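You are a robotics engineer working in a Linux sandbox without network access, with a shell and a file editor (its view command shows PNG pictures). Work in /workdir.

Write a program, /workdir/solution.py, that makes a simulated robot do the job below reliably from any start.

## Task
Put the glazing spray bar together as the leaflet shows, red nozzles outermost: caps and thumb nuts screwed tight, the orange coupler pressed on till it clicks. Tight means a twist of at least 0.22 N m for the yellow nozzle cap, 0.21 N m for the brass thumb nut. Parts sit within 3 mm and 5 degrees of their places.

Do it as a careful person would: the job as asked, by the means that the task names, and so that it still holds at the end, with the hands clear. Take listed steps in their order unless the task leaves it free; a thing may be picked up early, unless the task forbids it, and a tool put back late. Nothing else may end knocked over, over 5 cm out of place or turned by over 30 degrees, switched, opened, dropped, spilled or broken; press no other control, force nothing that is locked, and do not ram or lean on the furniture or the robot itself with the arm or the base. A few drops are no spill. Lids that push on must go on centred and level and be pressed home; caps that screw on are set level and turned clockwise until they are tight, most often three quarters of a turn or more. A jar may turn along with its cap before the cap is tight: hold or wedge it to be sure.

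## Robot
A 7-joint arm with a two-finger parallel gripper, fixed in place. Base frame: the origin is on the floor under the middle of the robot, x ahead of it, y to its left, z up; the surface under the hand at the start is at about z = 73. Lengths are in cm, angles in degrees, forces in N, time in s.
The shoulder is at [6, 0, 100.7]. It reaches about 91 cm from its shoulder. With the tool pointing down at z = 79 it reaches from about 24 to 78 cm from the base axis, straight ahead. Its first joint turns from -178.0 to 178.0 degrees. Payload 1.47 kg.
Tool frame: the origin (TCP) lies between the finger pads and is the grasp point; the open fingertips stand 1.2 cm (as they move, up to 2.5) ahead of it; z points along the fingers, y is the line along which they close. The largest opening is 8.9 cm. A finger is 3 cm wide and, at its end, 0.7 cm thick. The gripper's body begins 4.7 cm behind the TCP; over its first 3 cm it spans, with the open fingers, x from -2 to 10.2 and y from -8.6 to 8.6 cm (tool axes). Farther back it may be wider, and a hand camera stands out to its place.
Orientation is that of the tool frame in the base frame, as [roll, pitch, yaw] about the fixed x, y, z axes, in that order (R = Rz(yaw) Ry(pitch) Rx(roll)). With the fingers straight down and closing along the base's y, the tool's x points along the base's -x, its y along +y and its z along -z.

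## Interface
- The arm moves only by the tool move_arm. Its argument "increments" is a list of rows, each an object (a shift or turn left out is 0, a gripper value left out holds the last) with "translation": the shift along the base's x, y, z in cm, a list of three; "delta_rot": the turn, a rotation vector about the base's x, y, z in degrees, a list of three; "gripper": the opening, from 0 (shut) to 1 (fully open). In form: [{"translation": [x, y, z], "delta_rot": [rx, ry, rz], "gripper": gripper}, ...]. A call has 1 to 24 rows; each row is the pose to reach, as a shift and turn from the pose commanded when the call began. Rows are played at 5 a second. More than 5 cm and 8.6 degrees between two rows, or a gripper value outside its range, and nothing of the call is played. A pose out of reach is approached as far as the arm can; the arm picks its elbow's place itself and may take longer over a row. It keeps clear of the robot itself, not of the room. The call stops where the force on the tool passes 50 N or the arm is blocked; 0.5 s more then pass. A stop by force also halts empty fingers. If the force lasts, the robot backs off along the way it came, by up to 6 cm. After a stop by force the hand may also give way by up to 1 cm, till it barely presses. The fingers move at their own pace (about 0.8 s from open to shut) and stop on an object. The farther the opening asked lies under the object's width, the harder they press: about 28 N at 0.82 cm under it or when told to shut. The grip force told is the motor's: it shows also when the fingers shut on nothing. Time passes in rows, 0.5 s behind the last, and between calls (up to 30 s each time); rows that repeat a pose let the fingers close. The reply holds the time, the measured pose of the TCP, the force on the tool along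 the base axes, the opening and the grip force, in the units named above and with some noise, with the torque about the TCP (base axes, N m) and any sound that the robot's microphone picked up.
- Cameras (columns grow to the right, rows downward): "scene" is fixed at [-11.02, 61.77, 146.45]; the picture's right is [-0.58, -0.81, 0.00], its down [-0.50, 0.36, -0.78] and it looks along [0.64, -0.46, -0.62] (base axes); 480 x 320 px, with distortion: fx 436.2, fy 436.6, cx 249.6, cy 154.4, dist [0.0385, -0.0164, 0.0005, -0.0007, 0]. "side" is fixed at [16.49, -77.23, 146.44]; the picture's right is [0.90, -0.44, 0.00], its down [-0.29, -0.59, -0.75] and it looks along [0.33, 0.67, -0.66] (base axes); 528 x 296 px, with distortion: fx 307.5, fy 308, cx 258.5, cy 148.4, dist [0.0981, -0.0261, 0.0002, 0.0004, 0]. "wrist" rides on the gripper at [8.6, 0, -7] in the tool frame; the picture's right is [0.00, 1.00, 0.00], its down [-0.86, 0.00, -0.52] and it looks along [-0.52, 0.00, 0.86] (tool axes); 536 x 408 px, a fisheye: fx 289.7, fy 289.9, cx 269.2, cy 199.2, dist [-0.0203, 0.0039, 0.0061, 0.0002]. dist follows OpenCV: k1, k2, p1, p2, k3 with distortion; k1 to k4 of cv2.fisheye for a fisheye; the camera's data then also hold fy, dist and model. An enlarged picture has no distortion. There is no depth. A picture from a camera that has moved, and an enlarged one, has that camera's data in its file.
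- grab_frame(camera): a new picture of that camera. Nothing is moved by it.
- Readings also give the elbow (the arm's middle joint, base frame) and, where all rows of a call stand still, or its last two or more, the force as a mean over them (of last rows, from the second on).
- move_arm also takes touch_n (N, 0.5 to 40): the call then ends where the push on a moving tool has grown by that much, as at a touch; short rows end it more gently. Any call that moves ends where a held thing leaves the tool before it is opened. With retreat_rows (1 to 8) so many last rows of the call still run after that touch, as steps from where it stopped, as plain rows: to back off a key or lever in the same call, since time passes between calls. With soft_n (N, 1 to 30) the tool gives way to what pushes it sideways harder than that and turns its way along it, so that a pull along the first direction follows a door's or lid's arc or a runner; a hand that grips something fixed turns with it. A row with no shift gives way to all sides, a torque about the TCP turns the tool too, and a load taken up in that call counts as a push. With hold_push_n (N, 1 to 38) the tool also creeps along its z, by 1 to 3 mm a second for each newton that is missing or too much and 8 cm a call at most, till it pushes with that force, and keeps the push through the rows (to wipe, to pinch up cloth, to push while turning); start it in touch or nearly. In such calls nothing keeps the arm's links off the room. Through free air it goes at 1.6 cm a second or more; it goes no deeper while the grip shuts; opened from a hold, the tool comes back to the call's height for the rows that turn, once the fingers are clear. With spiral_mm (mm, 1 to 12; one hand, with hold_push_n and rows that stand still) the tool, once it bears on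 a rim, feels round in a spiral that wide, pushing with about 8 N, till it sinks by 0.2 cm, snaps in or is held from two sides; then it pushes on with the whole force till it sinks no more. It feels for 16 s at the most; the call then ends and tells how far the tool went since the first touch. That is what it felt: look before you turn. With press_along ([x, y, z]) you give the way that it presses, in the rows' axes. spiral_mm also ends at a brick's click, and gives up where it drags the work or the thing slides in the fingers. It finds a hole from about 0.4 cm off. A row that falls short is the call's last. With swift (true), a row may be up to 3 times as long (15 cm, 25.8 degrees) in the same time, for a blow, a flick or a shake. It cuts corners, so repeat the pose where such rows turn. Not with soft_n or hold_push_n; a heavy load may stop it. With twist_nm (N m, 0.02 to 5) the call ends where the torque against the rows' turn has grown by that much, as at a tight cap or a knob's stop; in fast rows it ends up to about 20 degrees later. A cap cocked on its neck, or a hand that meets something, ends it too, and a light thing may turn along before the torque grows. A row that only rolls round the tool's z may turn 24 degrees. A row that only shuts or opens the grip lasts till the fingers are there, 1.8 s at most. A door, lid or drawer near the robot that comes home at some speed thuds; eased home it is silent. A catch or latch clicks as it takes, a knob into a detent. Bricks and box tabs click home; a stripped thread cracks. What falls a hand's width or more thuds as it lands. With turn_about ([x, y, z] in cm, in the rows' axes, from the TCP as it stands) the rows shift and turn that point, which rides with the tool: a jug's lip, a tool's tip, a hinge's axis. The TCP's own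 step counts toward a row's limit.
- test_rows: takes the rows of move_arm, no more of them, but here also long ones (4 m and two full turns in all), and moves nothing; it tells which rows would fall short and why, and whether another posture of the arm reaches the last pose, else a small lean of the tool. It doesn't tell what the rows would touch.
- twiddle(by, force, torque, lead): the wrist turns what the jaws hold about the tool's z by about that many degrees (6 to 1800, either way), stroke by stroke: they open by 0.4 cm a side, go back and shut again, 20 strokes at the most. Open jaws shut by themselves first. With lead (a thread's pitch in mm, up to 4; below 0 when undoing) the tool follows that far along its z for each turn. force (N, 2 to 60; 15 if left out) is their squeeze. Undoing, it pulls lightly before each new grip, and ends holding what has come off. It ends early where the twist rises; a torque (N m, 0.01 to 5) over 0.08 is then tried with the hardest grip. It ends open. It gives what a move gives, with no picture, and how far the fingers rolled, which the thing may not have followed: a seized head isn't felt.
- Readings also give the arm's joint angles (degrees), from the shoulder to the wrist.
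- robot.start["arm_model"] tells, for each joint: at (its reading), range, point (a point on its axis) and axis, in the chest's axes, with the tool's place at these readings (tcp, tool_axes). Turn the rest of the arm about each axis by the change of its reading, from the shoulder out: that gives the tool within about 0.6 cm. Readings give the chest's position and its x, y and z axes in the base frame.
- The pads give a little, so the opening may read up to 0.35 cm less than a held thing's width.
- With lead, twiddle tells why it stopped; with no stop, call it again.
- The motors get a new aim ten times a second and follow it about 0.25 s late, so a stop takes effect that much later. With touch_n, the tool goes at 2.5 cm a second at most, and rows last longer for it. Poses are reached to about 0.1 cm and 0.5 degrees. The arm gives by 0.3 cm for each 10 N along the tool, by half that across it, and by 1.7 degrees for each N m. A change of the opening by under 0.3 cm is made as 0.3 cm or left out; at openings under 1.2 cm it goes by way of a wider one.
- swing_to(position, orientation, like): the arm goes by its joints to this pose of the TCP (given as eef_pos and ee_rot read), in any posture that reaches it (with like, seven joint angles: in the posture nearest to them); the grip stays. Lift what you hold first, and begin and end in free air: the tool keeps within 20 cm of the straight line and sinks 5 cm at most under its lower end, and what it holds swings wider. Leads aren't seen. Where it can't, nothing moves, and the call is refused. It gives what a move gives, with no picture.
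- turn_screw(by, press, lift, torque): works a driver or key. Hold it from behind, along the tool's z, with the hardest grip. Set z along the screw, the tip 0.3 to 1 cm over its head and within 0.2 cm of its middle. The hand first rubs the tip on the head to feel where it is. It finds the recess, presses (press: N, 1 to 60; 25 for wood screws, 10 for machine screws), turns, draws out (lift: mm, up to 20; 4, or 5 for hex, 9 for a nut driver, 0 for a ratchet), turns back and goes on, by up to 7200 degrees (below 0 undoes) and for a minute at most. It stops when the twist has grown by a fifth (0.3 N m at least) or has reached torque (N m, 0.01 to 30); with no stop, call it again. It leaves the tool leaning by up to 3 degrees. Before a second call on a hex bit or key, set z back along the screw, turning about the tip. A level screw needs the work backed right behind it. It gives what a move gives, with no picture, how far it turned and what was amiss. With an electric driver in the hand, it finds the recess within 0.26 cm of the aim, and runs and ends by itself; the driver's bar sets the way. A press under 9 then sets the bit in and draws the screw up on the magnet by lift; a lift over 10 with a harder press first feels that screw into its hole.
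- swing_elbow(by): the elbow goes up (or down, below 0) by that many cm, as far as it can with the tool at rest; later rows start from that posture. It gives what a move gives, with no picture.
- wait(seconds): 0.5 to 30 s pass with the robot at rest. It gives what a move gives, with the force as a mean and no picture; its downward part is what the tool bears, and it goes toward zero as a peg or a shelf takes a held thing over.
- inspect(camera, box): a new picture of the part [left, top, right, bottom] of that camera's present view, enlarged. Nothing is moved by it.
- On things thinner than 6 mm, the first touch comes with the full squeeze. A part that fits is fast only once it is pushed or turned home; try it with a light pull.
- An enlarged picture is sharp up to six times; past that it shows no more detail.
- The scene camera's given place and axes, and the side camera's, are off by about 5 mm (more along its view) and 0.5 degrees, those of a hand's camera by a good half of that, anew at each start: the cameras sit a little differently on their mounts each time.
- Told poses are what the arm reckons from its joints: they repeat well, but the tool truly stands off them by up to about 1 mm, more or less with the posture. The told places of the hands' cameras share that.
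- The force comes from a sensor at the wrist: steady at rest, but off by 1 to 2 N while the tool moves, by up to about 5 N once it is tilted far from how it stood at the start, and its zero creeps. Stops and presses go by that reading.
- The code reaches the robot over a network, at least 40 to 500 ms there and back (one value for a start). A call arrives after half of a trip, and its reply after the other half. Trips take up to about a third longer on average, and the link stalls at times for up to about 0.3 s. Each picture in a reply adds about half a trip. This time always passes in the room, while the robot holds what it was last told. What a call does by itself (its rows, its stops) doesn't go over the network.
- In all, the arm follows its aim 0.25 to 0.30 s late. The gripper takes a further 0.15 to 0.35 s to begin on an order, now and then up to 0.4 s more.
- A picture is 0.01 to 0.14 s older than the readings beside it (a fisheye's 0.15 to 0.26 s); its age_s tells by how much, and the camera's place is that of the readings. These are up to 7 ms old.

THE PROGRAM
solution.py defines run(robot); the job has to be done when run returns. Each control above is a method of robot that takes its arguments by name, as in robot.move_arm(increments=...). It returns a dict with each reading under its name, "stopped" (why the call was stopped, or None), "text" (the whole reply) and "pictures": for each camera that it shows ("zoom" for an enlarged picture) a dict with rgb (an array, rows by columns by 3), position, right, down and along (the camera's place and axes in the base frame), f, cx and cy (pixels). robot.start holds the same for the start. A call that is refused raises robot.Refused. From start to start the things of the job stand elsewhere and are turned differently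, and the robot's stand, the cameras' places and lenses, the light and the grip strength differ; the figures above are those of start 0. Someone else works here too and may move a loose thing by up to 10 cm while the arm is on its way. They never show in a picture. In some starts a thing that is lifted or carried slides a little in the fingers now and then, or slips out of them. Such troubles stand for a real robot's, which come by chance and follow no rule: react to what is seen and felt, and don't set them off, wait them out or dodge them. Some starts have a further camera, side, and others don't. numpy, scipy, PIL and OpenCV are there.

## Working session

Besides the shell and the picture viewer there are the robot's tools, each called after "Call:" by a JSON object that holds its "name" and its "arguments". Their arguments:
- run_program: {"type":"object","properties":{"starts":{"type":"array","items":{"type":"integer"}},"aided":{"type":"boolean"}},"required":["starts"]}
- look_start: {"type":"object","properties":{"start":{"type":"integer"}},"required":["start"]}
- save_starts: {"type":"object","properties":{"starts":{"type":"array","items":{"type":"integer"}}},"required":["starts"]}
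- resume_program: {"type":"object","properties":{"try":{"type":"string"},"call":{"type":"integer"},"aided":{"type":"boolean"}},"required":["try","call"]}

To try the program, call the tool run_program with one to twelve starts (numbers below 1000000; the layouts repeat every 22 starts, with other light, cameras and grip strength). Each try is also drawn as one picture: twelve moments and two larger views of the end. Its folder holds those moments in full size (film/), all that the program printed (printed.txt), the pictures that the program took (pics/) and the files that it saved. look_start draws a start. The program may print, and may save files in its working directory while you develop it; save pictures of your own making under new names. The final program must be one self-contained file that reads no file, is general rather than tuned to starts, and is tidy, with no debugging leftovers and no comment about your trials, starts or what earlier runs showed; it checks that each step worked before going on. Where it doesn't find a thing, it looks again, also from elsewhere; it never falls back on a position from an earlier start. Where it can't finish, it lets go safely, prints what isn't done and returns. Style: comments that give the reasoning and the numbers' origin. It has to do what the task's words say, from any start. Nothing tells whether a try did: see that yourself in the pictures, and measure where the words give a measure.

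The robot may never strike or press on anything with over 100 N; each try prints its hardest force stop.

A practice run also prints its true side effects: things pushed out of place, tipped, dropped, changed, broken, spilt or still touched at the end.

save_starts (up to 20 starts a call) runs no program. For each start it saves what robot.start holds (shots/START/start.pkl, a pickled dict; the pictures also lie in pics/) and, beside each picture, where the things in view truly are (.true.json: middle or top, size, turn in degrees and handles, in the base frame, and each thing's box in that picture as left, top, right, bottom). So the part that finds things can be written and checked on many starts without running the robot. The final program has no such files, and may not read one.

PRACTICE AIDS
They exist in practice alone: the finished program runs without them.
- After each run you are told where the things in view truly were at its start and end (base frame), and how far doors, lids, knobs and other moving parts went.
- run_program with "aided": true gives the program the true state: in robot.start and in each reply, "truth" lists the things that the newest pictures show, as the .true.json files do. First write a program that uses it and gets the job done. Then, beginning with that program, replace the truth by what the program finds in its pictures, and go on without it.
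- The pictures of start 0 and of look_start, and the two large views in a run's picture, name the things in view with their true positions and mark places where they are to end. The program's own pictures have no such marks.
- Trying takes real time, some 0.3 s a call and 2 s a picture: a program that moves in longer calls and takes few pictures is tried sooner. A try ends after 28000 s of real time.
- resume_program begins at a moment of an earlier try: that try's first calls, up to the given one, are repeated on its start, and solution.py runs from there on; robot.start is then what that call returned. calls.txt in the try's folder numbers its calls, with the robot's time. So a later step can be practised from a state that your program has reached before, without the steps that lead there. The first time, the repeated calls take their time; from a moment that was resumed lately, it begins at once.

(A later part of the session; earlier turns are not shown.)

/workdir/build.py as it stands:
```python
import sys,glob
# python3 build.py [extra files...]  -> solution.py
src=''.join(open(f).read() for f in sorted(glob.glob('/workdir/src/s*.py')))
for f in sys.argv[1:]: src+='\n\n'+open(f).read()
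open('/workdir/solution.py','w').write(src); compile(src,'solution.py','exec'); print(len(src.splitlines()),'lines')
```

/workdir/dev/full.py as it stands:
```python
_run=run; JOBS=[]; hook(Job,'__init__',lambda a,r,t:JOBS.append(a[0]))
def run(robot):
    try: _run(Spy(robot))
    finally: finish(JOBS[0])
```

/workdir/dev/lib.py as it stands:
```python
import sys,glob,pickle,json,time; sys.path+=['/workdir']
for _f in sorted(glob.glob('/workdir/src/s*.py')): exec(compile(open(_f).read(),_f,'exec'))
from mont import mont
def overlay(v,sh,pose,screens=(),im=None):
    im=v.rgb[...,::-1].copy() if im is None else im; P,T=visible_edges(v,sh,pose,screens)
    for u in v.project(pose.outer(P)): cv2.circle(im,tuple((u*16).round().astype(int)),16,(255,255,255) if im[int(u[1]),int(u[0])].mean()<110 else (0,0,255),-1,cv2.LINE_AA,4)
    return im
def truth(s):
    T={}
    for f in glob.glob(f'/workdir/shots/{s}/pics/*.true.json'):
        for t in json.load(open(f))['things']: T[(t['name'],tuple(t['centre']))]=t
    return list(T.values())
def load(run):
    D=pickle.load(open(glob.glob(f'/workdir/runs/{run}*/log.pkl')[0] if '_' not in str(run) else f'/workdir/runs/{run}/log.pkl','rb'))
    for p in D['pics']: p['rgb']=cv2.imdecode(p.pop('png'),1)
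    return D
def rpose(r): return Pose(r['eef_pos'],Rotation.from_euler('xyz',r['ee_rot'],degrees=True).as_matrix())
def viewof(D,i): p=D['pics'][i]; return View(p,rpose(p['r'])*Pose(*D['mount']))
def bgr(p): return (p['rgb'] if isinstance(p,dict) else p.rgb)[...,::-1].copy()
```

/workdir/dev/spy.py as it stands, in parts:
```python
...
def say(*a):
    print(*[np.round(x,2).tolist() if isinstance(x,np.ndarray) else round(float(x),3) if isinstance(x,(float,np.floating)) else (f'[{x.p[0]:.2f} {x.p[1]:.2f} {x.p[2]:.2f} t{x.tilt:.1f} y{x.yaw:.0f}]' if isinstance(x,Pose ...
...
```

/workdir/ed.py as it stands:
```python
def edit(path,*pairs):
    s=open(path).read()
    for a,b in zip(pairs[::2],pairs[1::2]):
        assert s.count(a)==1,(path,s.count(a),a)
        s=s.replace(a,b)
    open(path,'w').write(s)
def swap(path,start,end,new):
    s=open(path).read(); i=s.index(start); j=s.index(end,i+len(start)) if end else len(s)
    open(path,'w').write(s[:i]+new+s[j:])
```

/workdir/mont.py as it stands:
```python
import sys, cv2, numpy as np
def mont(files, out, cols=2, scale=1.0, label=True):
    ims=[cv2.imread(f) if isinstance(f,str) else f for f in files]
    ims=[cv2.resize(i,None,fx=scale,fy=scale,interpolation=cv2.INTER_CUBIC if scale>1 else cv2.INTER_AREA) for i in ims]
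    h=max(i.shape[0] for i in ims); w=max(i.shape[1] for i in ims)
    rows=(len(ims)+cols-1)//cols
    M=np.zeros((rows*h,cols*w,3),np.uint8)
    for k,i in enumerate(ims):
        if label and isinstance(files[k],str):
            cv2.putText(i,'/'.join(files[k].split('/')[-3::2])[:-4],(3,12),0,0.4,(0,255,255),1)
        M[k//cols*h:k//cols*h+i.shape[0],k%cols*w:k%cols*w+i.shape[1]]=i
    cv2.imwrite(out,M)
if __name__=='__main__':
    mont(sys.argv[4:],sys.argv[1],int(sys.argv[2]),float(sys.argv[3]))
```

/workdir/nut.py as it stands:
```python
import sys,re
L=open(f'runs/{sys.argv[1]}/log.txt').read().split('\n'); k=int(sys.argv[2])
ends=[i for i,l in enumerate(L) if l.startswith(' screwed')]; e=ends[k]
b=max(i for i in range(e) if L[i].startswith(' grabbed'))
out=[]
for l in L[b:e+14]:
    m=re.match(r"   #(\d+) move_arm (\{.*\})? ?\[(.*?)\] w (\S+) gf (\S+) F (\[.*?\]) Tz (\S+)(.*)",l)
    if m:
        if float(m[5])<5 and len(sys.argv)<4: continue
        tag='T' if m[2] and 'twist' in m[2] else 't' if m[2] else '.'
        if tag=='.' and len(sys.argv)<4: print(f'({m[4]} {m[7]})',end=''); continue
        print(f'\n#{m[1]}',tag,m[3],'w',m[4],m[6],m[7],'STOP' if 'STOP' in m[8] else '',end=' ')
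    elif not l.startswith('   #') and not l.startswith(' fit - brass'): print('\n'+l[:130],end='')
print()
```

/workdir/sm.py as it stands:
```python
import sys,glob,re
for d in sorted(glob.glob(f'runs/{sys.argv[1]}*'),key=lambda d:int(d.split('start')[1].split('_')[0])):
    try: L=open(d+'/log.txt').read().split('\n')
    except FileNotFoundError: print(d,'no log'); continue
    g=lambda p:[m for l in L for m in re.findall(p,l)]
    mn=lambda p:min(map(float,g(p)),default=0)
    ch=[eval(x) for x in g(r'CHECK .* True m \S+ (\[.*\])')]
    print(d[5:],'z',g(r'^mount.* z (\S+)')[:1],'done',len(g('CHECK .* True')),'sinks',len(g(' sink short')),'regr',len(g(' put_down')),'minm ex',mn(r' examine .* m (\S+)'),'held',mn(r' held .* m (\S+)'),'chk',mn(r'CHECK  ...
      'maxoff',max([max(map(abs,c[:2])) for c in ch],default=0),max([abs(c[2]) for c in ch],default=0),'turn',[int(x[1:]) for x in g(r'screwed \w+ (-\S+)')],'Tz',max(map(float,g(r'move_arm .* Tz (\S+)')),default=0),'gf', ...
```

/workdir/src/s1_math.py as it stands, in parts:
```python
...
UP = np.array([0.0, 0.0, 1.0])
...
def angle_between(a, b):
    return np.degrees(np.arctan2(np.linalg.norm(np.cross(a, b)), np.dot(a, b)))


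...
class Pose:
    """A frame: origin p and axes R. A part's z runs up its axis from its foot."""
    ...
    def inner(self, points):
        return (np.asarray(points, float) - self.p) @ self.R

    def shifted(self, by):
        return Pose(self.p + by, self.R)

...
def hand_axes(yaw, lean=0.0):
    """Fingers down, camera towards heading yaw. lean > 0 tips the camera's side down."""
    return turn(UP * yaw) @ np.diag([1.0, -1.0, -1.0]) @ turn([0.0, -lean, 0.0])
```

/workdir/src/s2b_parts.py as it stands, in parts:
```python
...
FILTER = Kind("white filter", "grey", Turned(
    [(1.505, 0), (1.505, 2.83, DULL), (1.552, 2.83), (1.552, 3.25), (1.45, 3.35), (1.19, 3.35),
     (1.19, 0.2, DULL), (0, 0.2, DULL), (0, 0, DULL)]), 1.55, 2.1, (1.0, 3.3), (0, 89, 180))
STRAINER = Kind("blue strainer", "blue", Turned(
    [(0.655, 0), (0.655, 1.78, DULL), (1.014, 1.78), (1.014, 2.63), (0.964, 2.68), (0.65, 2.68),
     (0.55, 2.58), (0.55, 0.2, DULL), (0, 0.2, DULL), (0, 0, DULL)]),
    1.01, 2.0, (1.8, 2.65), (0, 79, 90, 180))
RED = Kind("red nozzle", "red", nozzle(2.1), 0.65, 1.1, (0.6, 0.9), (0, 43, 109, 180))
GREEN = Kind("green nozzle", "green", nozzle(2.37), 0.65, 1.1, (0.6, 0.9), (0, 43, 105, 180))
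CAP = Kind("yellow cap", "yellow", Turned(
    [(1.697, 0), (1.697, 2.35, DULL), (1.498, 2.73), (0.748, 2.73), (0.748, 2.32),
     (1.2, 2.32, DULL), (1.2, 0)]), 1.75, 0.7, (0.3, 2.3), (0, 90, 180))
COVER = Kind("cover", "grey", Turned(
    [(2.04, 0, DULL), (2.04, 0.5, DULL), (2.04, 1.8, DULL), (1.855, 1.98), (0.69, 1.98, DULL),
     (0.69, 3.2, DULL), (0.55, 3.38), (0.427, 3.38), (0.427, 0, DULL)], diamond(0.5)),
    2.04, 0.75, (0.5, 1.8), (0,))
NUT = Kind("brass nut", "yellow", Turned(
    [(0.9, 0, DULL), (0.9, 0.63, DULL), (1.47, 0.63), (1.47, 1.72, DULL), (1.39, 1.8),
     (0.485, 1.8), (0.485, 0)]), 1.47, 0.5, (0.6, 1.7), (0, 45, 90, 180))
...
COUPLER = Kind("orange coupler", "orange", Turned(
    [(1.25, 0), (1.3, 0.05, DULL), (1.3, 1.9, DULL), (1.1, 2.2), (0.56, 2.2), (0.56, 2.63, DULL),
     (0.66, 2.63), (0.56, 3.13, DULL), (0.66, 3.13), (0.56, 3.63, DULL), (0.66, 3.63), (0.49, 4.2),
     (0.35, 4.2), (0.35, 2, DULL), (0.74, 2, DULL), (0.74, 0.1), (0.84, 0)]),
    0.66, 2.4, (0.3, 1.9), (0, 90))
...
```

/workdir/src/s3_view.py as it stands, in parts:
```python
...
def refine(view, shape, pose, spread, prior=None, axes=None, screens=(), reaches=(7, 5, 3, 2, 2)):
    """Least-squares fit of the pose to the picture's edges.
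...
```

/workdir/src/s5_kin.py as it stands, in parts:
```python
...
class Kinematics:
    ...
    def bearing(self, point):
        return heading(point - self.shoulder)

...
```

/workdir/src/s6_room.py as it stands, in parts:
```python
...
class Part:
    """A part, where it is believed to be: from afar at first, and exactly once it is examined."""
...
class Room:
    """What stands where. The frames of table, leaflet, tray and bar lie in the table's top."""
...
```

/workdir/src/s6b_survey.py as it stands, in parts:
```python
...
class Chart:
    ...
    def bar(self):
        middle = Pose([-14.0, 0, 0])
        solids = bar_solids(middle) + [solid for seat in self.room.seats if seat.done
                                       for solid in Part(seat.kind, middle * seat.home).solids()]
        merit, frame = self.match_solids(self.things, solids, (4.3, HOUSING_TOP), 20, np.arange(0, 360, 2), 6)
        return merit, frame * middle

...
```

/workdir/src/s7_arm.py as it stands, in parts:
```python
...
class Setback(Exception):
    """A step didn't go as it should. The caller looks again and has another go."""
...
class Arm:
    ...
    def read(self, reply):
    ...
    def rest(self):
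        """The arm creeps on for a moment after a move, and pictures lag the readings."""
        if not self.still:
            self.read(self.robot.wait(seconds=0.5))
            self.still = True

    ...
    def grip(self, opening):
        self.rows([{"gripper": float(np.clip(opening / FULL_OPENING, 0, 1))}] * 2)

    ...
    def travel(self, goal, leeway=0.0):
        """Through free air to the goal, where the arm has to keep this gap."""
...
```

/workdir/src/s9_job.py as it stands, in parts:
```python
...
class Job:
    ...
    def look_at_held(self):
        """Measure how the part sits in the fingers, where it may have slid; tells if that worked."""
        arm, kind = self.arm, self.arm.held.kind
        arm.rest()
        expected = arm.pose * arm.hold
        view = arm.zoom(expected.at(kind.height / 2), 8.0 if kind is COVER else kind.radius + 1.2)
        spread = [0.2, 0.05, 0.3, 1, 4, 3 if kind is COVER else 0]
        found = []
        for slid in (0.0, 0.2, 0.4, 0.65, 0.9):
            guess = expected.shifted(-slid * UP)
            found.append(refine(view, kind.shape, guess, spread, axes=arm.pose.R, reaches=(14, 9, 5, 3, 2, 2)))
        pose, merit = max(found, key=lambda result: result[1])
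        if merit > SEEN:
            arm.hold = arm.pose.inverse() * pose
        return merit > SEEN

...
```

```bash
cd /workdir
python3 sm.py 018 | cut -c1-260; for s in 2 4 7 9 10 11; do echo == $s; grep -n "SETBACK\|REFUSED\|noway" runs/018_start$s/log.txt | cut -c1-160; grep -B2 -A2 "^ pressed" runs/018_start$s/log.txt | cut -c1-110; done; python3 nut.py 018_start4 5 x | cut -c1-110 | grep " T \|sink"
```

```text
018_start2 z ['73.131'] done 17 sinks 17 regr 7 minm ex 0.036 held 0.58 chk 0.688 maxoff 0.15 0.16 turn [1086, 1083, 1101, 1082, 2167, 2169] Tz 0.36 gf 28.6 heard ['snap'] noway 0
018_start4 z ['73.022'] done 17 sinks 17 regr 4 minm ex 0.701 held 0.56 chk 0.669 maxoff 0.13 0.14 turn [1092, 1084, 1094, 1098, 2172, 2181] Tz 0.4 gf 28.6 heard ['snap'] noway 0
018_start7 z ['73.002'] done 17 sinks 17 regr 2 minm ex 0.787 held 0.64 chk 0.702 maxoff 0.12 0.14 turn [1086, 1087, 1087, 1082, 2182, 2181] Tz 0.38 gf 28.8 heard ['snap'] noway 0
018_start9 z ['73.26'] done 17 sinks 17 regr 3 minm ex 0.748 held 0.38 chk 0.751 maxoff 0.1 0.15 turn [1085, 1086, 1088, 1089, 2166, 2181] Tz 0.37 gf 28.5 heard ['snap'] noway 0
018_start10 z ['72.99'] done 17 sinks 17 regr 2 minm ex 0.761 held 0.59 chk 0.657 maxoff 0.11 0.14 turn [1083, 1086, 1088, 1090, 2168, 2186] Tz 0.37 gf 29.1 heard ['snap'] noway 0
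018_start11 z ['73.08'] done 17 sinks 17 regr 5 minm ex 0.518 held 0.62 chk 0.693 maxoff 0.14 0.24 turn [1084, 1084, 1086, 1086, 2178, 2183] Tz 0.36 gf 28.8 heard ['snap'] noway 0
== 2
382:SETBACK the yellow cap isn't where it was
   #886 move_arm  [39.53, -5.88, 86.11] w 1.25 gf 28.2 F [-4.9, -0.8, 19.5] Tz 0.0 heard: snap
   #887 move_arm  [39.54, -5.88, 86.11] w 1.25 gf 27.9 F [-2.3, 0.1, 5.7] Tz -0.02
 pressed None
   #888 move_arm  [39.53, -5.88, 86.11] w 2.3 gf 0.0 F [-0.1, -0.1, 0.7] Tz -0.02
   #889 move_arm {'touch_n': 8} [39.54, -5.92, 91.46] w 2.3 gf 0.0 F [0.0, -0.1, 0.6] Tz -0.02
== 4
   #835 move_arm  [67.71, -5.36, 86.06] w 1.22 gf 27.5 F [-5.5, 0.5, 22.4] Tz -0.02 heard: snap
   #836 move_arm  [67.73, -5.37, 86.05] w 1.22 gf 27.9 F [-2.3, 0.5, 3.5] Tz -0.05
 pressed None
   #837 move_arm  [67.72, -5.37, 86.05] w 2.27 gf 0.1 F [-0.6, 0.3, -0.3] Tz -0.01
   #838 move_arm {'touch_n': 8} [67.7, -5.3, 91.4] w 2.27 gf 0.0 F [-0.7, 0.1, -0.4] Tz -0.02
== 7
   #806 move_arm  [55.01, -9.64, 85.86] w 1.2 gf 28.2 F [-1.1, 0.6, 28.2] Tz -0.04 heard: snap
   #807 move_arm  [55.03, -9.64, 85.86] w 1.2 gf 27.6 F [2.8, 1.0, 2.5] Tz -0.06
 pressed None
   #808 move_arm  [54.94, -9.66, 85.83] w 2.27 gf 0.0 F [0.4, 1.4, 3.1] Tz -0.01
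   #809 move_arm {'touch_n': 8} [55.07, -9.64, 91.23] w 2.27 gf 0.1 F [0.3, -0.2, -0.8] Tz -0.01
== 9
456:SETBACK the yellow cap doesn't sit in the fingers as it should
694:SETBACK the brass nut slipped out of the fingers
   #912 move_arm  [55.55, 15.76, 86.28] w 1.15 gf 28.3 F [-4.1, -2.0, 25.4] Tz -0.01 heard: snap
   #913 move_arm  [55.57, 15.78, 86.28] w 1.15 gf 28.2 F [0.9, -1.6, 3.0] Tz 0.02
 pressed None
   #914 move_arm  [55.51, 15.85, 86.13] w 2.29 gf 0.0 F [0.2, -0.1, -0.1] Tz -0.01
   #915 move_arm {'touch_n': 8} [55.51, 15.8, 91.77] w 2.29 gf 0.0 F [0.1, 0.0, -0.2] Tz -0.01
== 10
   #790 move_arm  [32.18, -44.13, 85.95] w 1.2 gf 28.2 F [-2.0, 3.2, 28.8] Tz -0.02 heard: snap
   #791 move_arm  [32.19, -44.15, 85.95] w 1.2 gf 28.1 F [1.2, -1.3, 2.8] Tz -0.02
 pressed None
   #792 move_arm  [32.14, -44.11, 85.82] w 2.28 gf 0.0 F [-0.6, -0.6, 0.8] Tz -0.01
   #793 move_arm {'touch_n': 8} [32.16, -44.26, 91.46] w 2.28 gf 0.1 F [-0.1, -0.5, -0.1] Tz -0.01
== 11
   #818 move_arm  [46.76, 41.18, 86.11] w 1.24 gf 27.6 F [-2.3, -0.4, 20.2] Tz -0.02 heard: snap
   #819 move_arm  [46.77, 41.19, 86.11] w 1.24 gf 27.8 F [0.9, 2.1, 3.5] Tz -0.02
 pressed None
   #820 move_arm  [46.73, 41.07, 85.88] w 2.28 gf 0.1 F [-0.1, 1.0, 0.1] Tz 0.0
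   #821 move_arm {'touch_n': 8} [46.79, 41.31, 91.67] w 2.28 gf 0.0 F [0.2, 0.8, 0.3] Tz 0.0
 sink short 0.1 side [-0.06, 0.04] F [-2.8, 1.1, 0.5]
#703 T 65.31, -10.89, 83.29 w 2.94 [-0.5, -0.1, 3.1] 0.0  
#708 T 65.33, -10.85, 82.9 w 2.91 [-0.6, 0.2, -0.3] -0.02  
#713 T 65.35, -10.91, 82.89 w 2.94 [0.6, -2.9, -0.5] 0.01  
#718 T 65.32, -10.81, 82.88 w 3.01 [-1.4, 3.0, -0.5] 0.01  
#723 T 65.34, -10.88, 82.88 w 2.91 [0.3, -0.3, -0.6] -0.03  
#728 T 65.28, -10.8, 82.89 w 2.94 [-3.5, 0.4, -0.5] 0.0  
#733 T 65.31, -10.84, 82.9 w 3.01 [1.8, 1.9, -0.6] 0.01  
#738 T 65.32, -10.85, 82.86 w 2.94 [1.4, 1.4, -0.3] -0.02  
#743 T 65.3, -10.79, 82.84 w 2.88 [-1.5, 3.3, -0.4] 0.02  
#748 T 65.32, -10.89, 82.88 w 2.94 [2.3, -1.4, -0.2] 0.02  
#753 T 65.26, -10.85, 82.91 w 2.94 [-1.6, 1.1, -0.3] -0.03 STOP 
```

View /workdir/runs/018_start11/film.png

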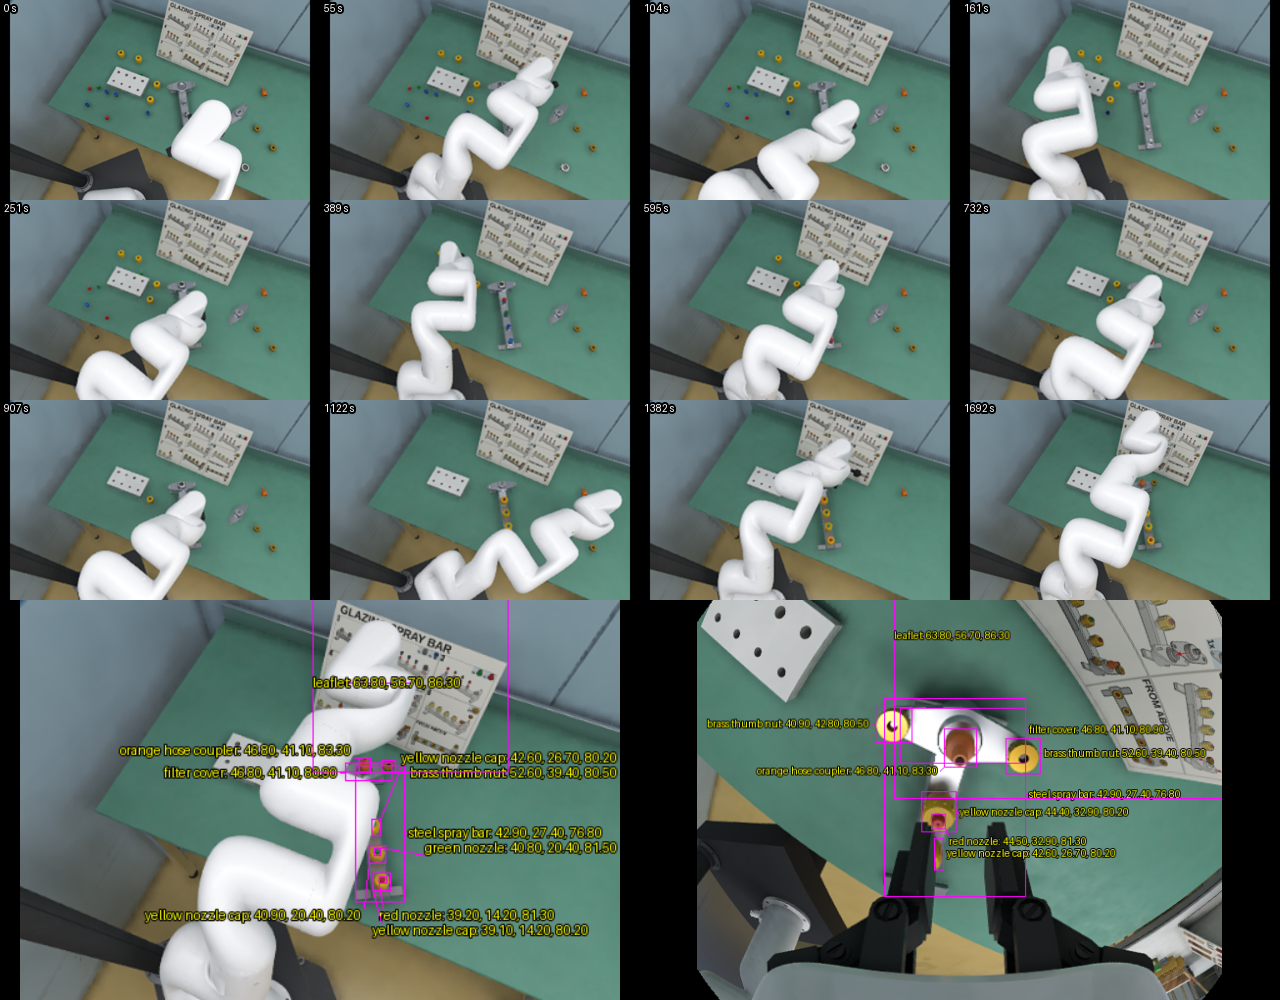

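```bash
cd /workdir && sed -n '448,475p' runs/018_start9/log.txt | grep -v "pic [0-9]*$" | cut -c1-150; sed -n '448,475p' runs/018_start9/log.txt | grep "held\|fit"; sed -n '488,500p' runs/017_start7/log.txt | grep held; cat > dev/heldpic.py <<'E'
exec(open('/workdir/dev/lib.py').read())
import re
ims=[]
for run in ('018_start9','017_start7'):
    D=load(run); L=open(f'runs/{run}/log.txt').read()
    i=int(re.search(r'held False.*pic (\d+)',L)[1])
    for k in (i,i+1):
        v=viewof(D,k); p=D['pics'][k]; ims.append(overlay(v,CAP.shape,Pose(*p['pose'])))
mont(ims,'tmp/m.png',4,0.7)
E
python3 dev/heldpic.py
```

```text
   #411 move_arm {'touch_n': 6} [18.15, 24.69, 77.35] w 3.44 gf 27.6 F [-0.4, -0.2, -0.3] Tz -0.01
   #412 move_arm {'touch_n': 6} [18.15, 24.64, 81.35] w 3.44 gf 27.7 F [-0.4, -0.3, -0.2] Tz -0.01
 grabbed yellow cap hold [0.01, 0.0, 3.23] tool [18.14 24.64 76.24 t179.7 y105] after None drop 0.0 w 3.44
   #413 swing_to  [43.32, 31.97, 89.11] w 3.4 gf 27.9 F [-0.4, -0.2, -0.3] Tz -0.01
SETBACK the yellow cap doesn't sit in the fingers as it should
   #417 move_arm {'touch_n': 6} [43.29, 31.98, 90.1] w 3.4 gf 27.9 F [-0.3, -0.4, 0.0] Tz -0.01
   #418 move_arm {'touch_n': 6} [43.28, 31.95, 94.08] w 3.4 gf 28.3 F [-0.3, -0.2, -0.4] Tz -0.01
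 put_down [51.05 38.81 76.50 t180.0 y180] 0.2s
   #421 swing_to  [51.05, 38.83, 80.98] w 3.4 gf 28.0 F [-0.1, -0.4, -0.3] Tz -0.01
   #422 move_arm {'touch_n': 3} [51.08, 38.83, 78.06] w 3.4 gf 27.7 F [-0.3, -0.3, -0.1] Tz -0.01
   #423 move_arm {'touch_n': 2} [51.01, 38.83, 76.34] w 3.4 gf 28.2 F [-0.2, -0.2, -0.3] Tz 0.0
   #424 move_arm  [51.03, 38.79, 76.33] w 4.52 gf 0.1 F [-0.2, -0.3, 0.0] Tz -0.01
   #425 move_arm {'touch_n': 8} [50.99, 38.82, 81.92] w 4.52 gf 0.0 F [-0.2, -0.1, -0.1] Tz -0.01
   #426 swing_to  [52.99, 39.22, 97.28] w 4.52 gf 0.1 F [-0.2, -0.4, 0.4] Tz -0.01
   #427 move_arm  [52.98, 39.24, 97.29] w 8.84 gf 0.1 F [-0.2, -0.4, 0.0] Tz -0.02
   #428 swing_to  [11.54, 55.7, 106.29] w 8.84 gf 0.1 F [-0.3, -0.3, -0.2] Tz 0.0
   #431 swing_to  [32.1, 49.54, 106.28] w 8.84 gf 0.1 F [-0.2, -0.3, -0.1] Tz -0.01
   #434 swing_to  [52.43, 31.19, 106.22] w 8.84 gf 0.0 F [-0.2, -0.2, 0.1] Tz -0.01
   #437 swing_to  [61.06, 9.95, 106.28] w 8.84 gf 0.1 F [-0.3, -0.3, -0.2] Tz -0.02
 fit - green nozzle d [-0.08, 0.08, -0.03] tilt 0.3 m 0.801 pic 76
 held False [0.01, 0.0, 3.23] axis [-0.0, -0.0, -1.0] m 0.38 pic 77
 held False [0.01, 0.0, 3.23] axis [-0.0, -0.0, -1.0] m 0.38 pic 78
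 held False [-0.02, 0.0, 3.13] axis [0.0, -0.0, -1.0] m 0.41 pic 90
 held False [-0.02, 0.0, 3.13] axis [0.0, -0.0, -1.0] m 0.41 pic 91
```

View /workdir/tmp/m.png

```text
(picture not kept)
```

```bash
cd /workdir && cat src/s3_view.py
```

```text
# ---------------------------------------------------------------- pictures

def sample(image, uv, nearest=False):
    """The image's values at pixel places uv (any leading shape); zero outside."""
    points = uv.reshape(-1, 2).astype(np.float32)
    count = len(points)
    grid = np.pad(points, ((0, -count % 1024), (0, 0))).reshape(-1, 1024, 2)
    out = cv2.remap(image, grid, None, cv2.INTER_NEAREST if nearest else cv2.INTER_LINEAR)
    return out.reshape((-1,) + image.shape[2:])[:count].reshape(uv.shape[:-1] + image.shape[2:])


class View:
    """One picture with its camera, whose pose is the told one unless a better is given."""

    def __init__(self, picture, camera=None):
        self.rgb = np.asarray(picture["rgb"])
        self.size = np.array(self.rgb.shape[1::-1])
        axes = np.array([picture["right"], picture["down"], picture["along"]], float).T
        left, _, right = np.linalg.svd(axes)
        self.camera = camera or Pose(picture["position"], left @ right)
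        self.f = np.array([picture["f"], picture.get("fy", picture["f"])], float)
        self.centre = np.array([picture["cx"], picture["cy"]], float)
        self.dist = np.array(picture.get("dist", np.zeros(5)), float)
        self.fisheye = picture.get("model") == "fisheye"

    def shrunk(self, factor):
        """The same picture, smaller, for a coarse search."""
        small = copy(self)
        small.__dict__.pop("smooth", None)
        small.__dict__.pop("edge_field", None)
        small.rgb = cv2.resize(self.rgb, None, fx=factor, fy=factor, interpolation=cv2.INTER_AREA)
        small.size = np.array(small.rgb.shape[1::-1])
        small.f, small.centre = self.f * factor, (self.centre + 0.5) * factor - 0.5
        return small

    def bend(self, r):
        """Radial distortion factor; the tangential terms are worth under 0.3 px."""
        k = self.dist if self.fisheye else self.dist[[0, 1, 4]]
        return 1.0 + sum(c * r ** (2 * i + 2) for i, c in enumerate(k))

    def project(self, points):
        v = self.camera.inner(points)
        off = np.maximum(np.hypot(v[..., 0], v[..., 1]), 1e-9)
        if self.fisheye:
            r = np.minimum(np.arctan2(off, v[..., 2]), 1.5)
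        else:
            r = np.minimum(off / np.maximum(v[..., 2], 1e-6), 1.5 if self.dist.any() else 50.0)
        return v[..., :2] * (r * self.bend(r) / off)[..., None] * self.f + self.centre

    def ray(self, uv):
        v = (np.asarray(uv, float) - self.centre) / self.f
        bent = r = max(np.linalg.norm(v), 1e-9)
        for _ in range(6):
            r = bent / self.bend(r)
        angle = r if self.fisheye else np.arctan(r)
        return self.camera.R @ np.append(v / bent * np.sin(angle), np.cos(angle))

    def on_level(self, uv, z):
        d = self.ray(uv)
        return self.camera.p + d * (z - self.camera.p[2]) / min(d[2], -1e-3)

    def holds(self, uv, margin=0.0):
        return ((uv >= margin) & (uv <= self.size - 1 - margin)).all(-1)

    def scale(self, point):
        """Pixels per cm at this point."""
        return self.f[0] / np.linalg.norm(point - self.camera.p)

    @cached_property
    def smooth(self):
        """The colours with the grain blurred; the offset keeps ratios tame in the dark."""
        return cv2.GaussianBlur(self.rgb.astype(np.float32), (0, 0), 1.1) + 20.0

    @cached_property
    def edge_field(self):
        """Each pixel's edge direction as a doubled angle, its length 0 to 1 by contrast."""
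        soft = cv2.GaussianBlur(np.log(self.smooth), (0, 0), 1.3)
        gx, gy = cv2.Sobel(soft, -1, 1, 0) / 8, cv2.Sobel(soft, -1, 0, 1) / 8
        field = np.dstack([(gx * gx - gy * gy).sum(2), (2 * gx * gy).sum(2)])
        return field / (np.linalg.norm(field, axis=2, keepdims=True) + FAINT_EDGE ** 2)


# ---------------------------------------------------------------- fitting a shape to edges

# A step of about 8 % in brightness, spread by the blur, has this slope in log colour per
# pixel. It is some three times what the grain gives.
FAINT_EDGE = 0.02


def visible_edges(view, shape, pose, screens):
    """The shape's edge points that the camera can see, in its own frame, with their tangents."""
    eye = pose.inner(view.camera.p)
    points, tangents = shape.edges(eye)
    world = pose.outer(points)
    seen = view.holds(view.project(world), 4) & ~shape.hides(points, eye)
    for other, where in screens:
        seen &= ~other.hides(where.inner(world), where.inner(view.camera.p))
    return points[seen], tangents[seen]


def drawn(view, pose, points, tangents):
    uv = view.project(pose.outer(points))
    step = view.project(pose.outer(points + 0.01 * tangents)) - uv
    step /= np.linalg.norm(step, axis=1, keepdims=True) + 1e-12
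    return uv, np.c_[step[:, 1], -step[:, 0]]


def nearest_edges(view, uv, normals, reach):
    """How far along each normal the best edge lies, and its strength."""
    steps = np.arange(-reach - 1.0, reach + 1.01, 0.5)
    line = uv[:, None] + normals[:, None] * steps[None, :, None]
    side = 1.5 * normals[:, None, ::-1] * [1, -1]
    tones = sum(sample(view.smooth, line + k * side) for k in (-1, 0, 1))
    tones /= tones.mean(1, keepdims=True) + 1.0
    slope = np.linalg.norm(tones[:, 2:] - tones[:, :-2], axis=2) * view.holds(line[:, 1:-1], 2)
    peak = (slope[:, 1:-1] >= slope[:, :-2]) & (slope[:, 1:-1] > slope[:, 2:])
    merit = peak * np.sqrt(slope[:, 1:-1]) * np.exp(-0.5 * (steps[2:-2] / (0.7 * reach)) ** 2)
    row, best = np.arange(len(uv)), merit.argmax(1) + 1
    a, b, c = slope[row, best - 1], slope[row, best], slope[row, best + 1]
    offset = steps[best + 1] + 0.25 * (a - c) / np.minimum(a - 2 * b + c, -1e-9)
    found = merit.max(1) > 0
    return np.where(found, offset, reach), b * found


def slide(view, shape, pose, reach, screens=(), keep=UP):
    """Shift the pose square to keep, by up to reach cm in the picture, onto the best edges."""
    points, tangents = visible_edges(view, shape, pose, screens)
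    if len(points) < 12:
        return pose, 0.0
    thin = slice(None, None, len(points) // 130 + 1)
    uv, n = drawn(view, pose, points[thin], tangents[thin])
    doubled = np.c_[n[:, 0] ** 2 - n[:, 1] ** 2, 2 * n[:, 0] * n[:, 1]].astype(np.float32)
    middle = pose.outer(points.mean(0))
    span = np.arange(0.0, reach * view.scale(middle) + 1.0, 2.5)
    span = np.r_[-span[:0:-1], span]
    shifts = np.stack(np.meshgrid(span, span), -1).reshape(-1, 2)
    merit = np.einsum("spk,pk->s", sample(view.edge_field, uv + shifts[:, None], True), doubled)
    d = view.ray(view.project(middle) + shifts[merit.argmax()])
    moved = view.camera.p + d * ((middle - view.camera.p) @ keep) / (d @ keep)
    return pose.shifted(moved - middle), merit.max() / len(uv)


def refine(view, shape, pose, spread, prior=None, axes=None, screens=(), reaches=(7, 5, 3, 2, 2)):
    """Least-squares fit of the pose to the picture's edges.

    spread tells how far the pose may be from prior: three shifts (cm) and three turns
    (degrees) along axes. Returns the pose and the share of its edges that the picture confirms.
    """
    prior = prior or pose
    axes = np.eye(3) if axes is None else axes
    firmness = 1.0 / np.maximum(np.array(spread, float), 1e-4) ** 2
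    for reach in reaches:
        points, tangents = visible_edges(view, shape, pose, screens)
        if len(points) < 12:
            return pose, 0.0
        uv, normals = drawn(view, pose, points, tangents)
        offset, strength = nearest_edges(view, uv, normals, reach)
        goal = uv + normals * offset[:, None]
        trust = strength ** 2 / (strength ** 2 + FAINT_EDGE ** 2)
        for _ in range(3):
            world = pose.outer(points)
            uv = view.project(world)
            miss = ((goal - uv) * normals).sum(1)
            moves = [np.broadcast_to(a, world.shape) for a in axes.T]
            moves += [np.radians(np.cross(a, world - pose.p)) for a in axes.T]
            J = np.stack([((view.project(world + 1e-3 * m) - uv) * normals).sum(1) * 1e3
                          for m in moves], 1)
            # Neighbouring points err alike, so the outline counts as 16 readings of 0.3 px.
            weight = trust / (1 + (miss / (0.3 * reach)) ** 2) ** 2 * 16 / len(uv) / 0.3 ** 2
            gone = np.r_[(pose.p - prior.p) @ axes, turn_vector(pose.R @ prior.R.T) @ axes]
            step = np.linalg.solve(J.T @ (J * weight[:, None]) + np.diag(firmness),
                                   J.T @ (weight * miss) - firmness * gone)
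            pose = Pose(pose.p + axes @ step[:3], turn(axes @ step[3:]) @ pose.R)
    return pose, float(np.mean(trust * np.exp(-0.5 * (miss / 1.2) ** 2)))


def fit(view, shape, guess, reach, rise=0.15, tilt=0.5, screens=()):
    """Find the shape within reach cm of the guess, its height and tilt about as guessed."""
    pose, _ = slide(view, shape, guess, reach, screens)
    return refine(view, shape, pose, [2, 2, rise, tilt, tilt, 0], screens=screens)
```

```bash
cd /workdir && python3 - <<'E'
import sys; sys.path.insert(0,'/workdir')
from ed import *
edit('src/s9_job.py','''        for slid in (0.0, 0.2, 0.4, 0.65, 0.9):
            guess = expected.shifted(-slid * UP)
''','''        # It may have sunk, or rolled along the pads; each fit finds edges up to 1.5 mm away.
        for sunk, rolled in product((0.0, 0.2, 0.4, 0.65, 0.9), (0.0, -0.25, 0.25)):
            guess = expected.shifted(rolled * arm.pose.R[:, 0] - sunk * UP)
''')
E
cat > dev/heldall.py <<'E'
exec(open('/workdir/dev/lib.py').read())
KN={k.name:k for k in(FILTER,STRAINER,RED,GREEN,CAP,COVER,NUT,COUPLER)}
n=0
for run in sys.argv[1:]:
    D=load(run)
    for i,p in enumerate(D['pics']):
        if p['tag']!='look_at_held': continue
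        kind=KN[p['shape']]; v=viewof(D,i); tool=rpose(p['r']); e=Pose(*p['pose']); spread=[0.2,0.05,0.3,1,4,3 if kind is COVER else 0]
        F=[refine(v,kind.shape,e.shifted(r*tool.R[:,0]-s*UP),spread,axes=tool.R,reaches=(14,9,5,3,2,2)) for s,r in product((0,.2,.4,.65,.9),(0,-.25,.25))]
        pose,m=max(F,key=lambda r:r[1]); d=(pose.p-e.p)@tool.R; n+=1
        if np.abs(d).max()>0.07 or p['merit']<0.5: print(run,i,kind.name,round(p['merit'],2),'->',round(m,2),d.round(2),round(angle_between(pose.axis,e.axis),1))
print(n)
E
time python3 dev/heldall.py 018_start9 017_start7 018_start2 018_start11
```

```text
018_start9 77 yellow cap 0.38 -> 0.77 [-0.01  0.01 -0.3 ] 0.4
018_start9 78 yellow cap 0.38 -> 0.77 [-0.01  0.01 -0.31] 0.4
017_start7 90 yellow cap 0.41 -> 0.78 [ 0.    0.   -0.22] 0.4
017_start7 91 yellow cap 0.41 -> 0.77 [ 0.01 -0.   -0.23] 0.4
157
real	1m12.232s
user	1m10.663s
sys	0m0.481s
```

```bash
cd /workdir && python3 - <<'E'
import sys; sys.path.insert(0,'/workdir')
from ed import *
edit('src/s9_job.py','''        # It may have sunk, or rolled along the pads; each fit finds edges up to 1.5 mm away.
        for sunk, rolled in product((0.0, 0.2, 0.4, 0.65, 0.9), (0.0, -0.25, 0.25)):
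''','''        # It may have slid either way, or rolled along the pads; each fit reaches about 2 mm.
        for sunk, rolled in product((0.0, -0.3, 0.3, 0.6, 0.9), (0.0, -0.25, 0.25)):
''')
E
cat > dev/drop.py <<'E'
# recovery test: opens the fingers once per chosen seat on the way to it
RNG=[None]; DROPPED=set(); _hover=Job.hover
def hover_(job,seat,rolls):
    arm=job.arm; i=job.room.seats.index(seat)
    if RNG[0] is None: RNG[0]=np.random.default_rng(int(abs(job.room.bar.p[0])*1000))
    rng=RNG[0]
    if i not in DROPPED and (i in(0,13,14,16) or rng.random()<0.45):
        DROPPED.add(i); a=arm.pose; b=(job.room.bar*seat.home).p; t=rng.uniform(0.3,1.05)
        p=a.p+(b-a.p)*t+np.append(rng.normal(0,1,2),0); p[2]=job.room.z+rng.uniform(13,18)
        with suppress(NoWay): arm.travel(Pose(p,hand_axes(job.kinematics.bearing(p)+rng.uniform(-90,90),rng.uniform(-12,12))))
        say('TESTDROP',seat.kind.name,job.room.bar.inner(arm.pose.p)); arm.held=None; arm.grip(arm.opening+2); arm.rest()
        raise Setback('test drop')
    DROPPED.add(i); _hover(job,seat,rolls)
Job.hover=hover_
_work=Job.work
def work_(job):
    for _ in range(3):
        _work(job)
        seat=next((s for s in job.room.seats if not s.done),None)
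        if not seat: break
        say('GAVE UP',seat.kind.name); print('GAVE UP',seat.kind.name)
        if seat.kind in(COVER,): break
        for s in job.room.seats:
            if s is seat or s.under is seat and seat.kind is not FILTER or s.under and s.under.under is seat and seat.kind is STRAINER: s.done=s.skipped=True
Job.work=work_
Room.fitted=property(lambda self:[Part(s.kind,self.bar*s.home) for s in self.seats if s.done and self.bar and not hasattr(s,'skipped')])
E
python3 build.py dev/spy.py dev/hooks.py dev/drop.py dev/full.py
```

```text
1960 lines
```

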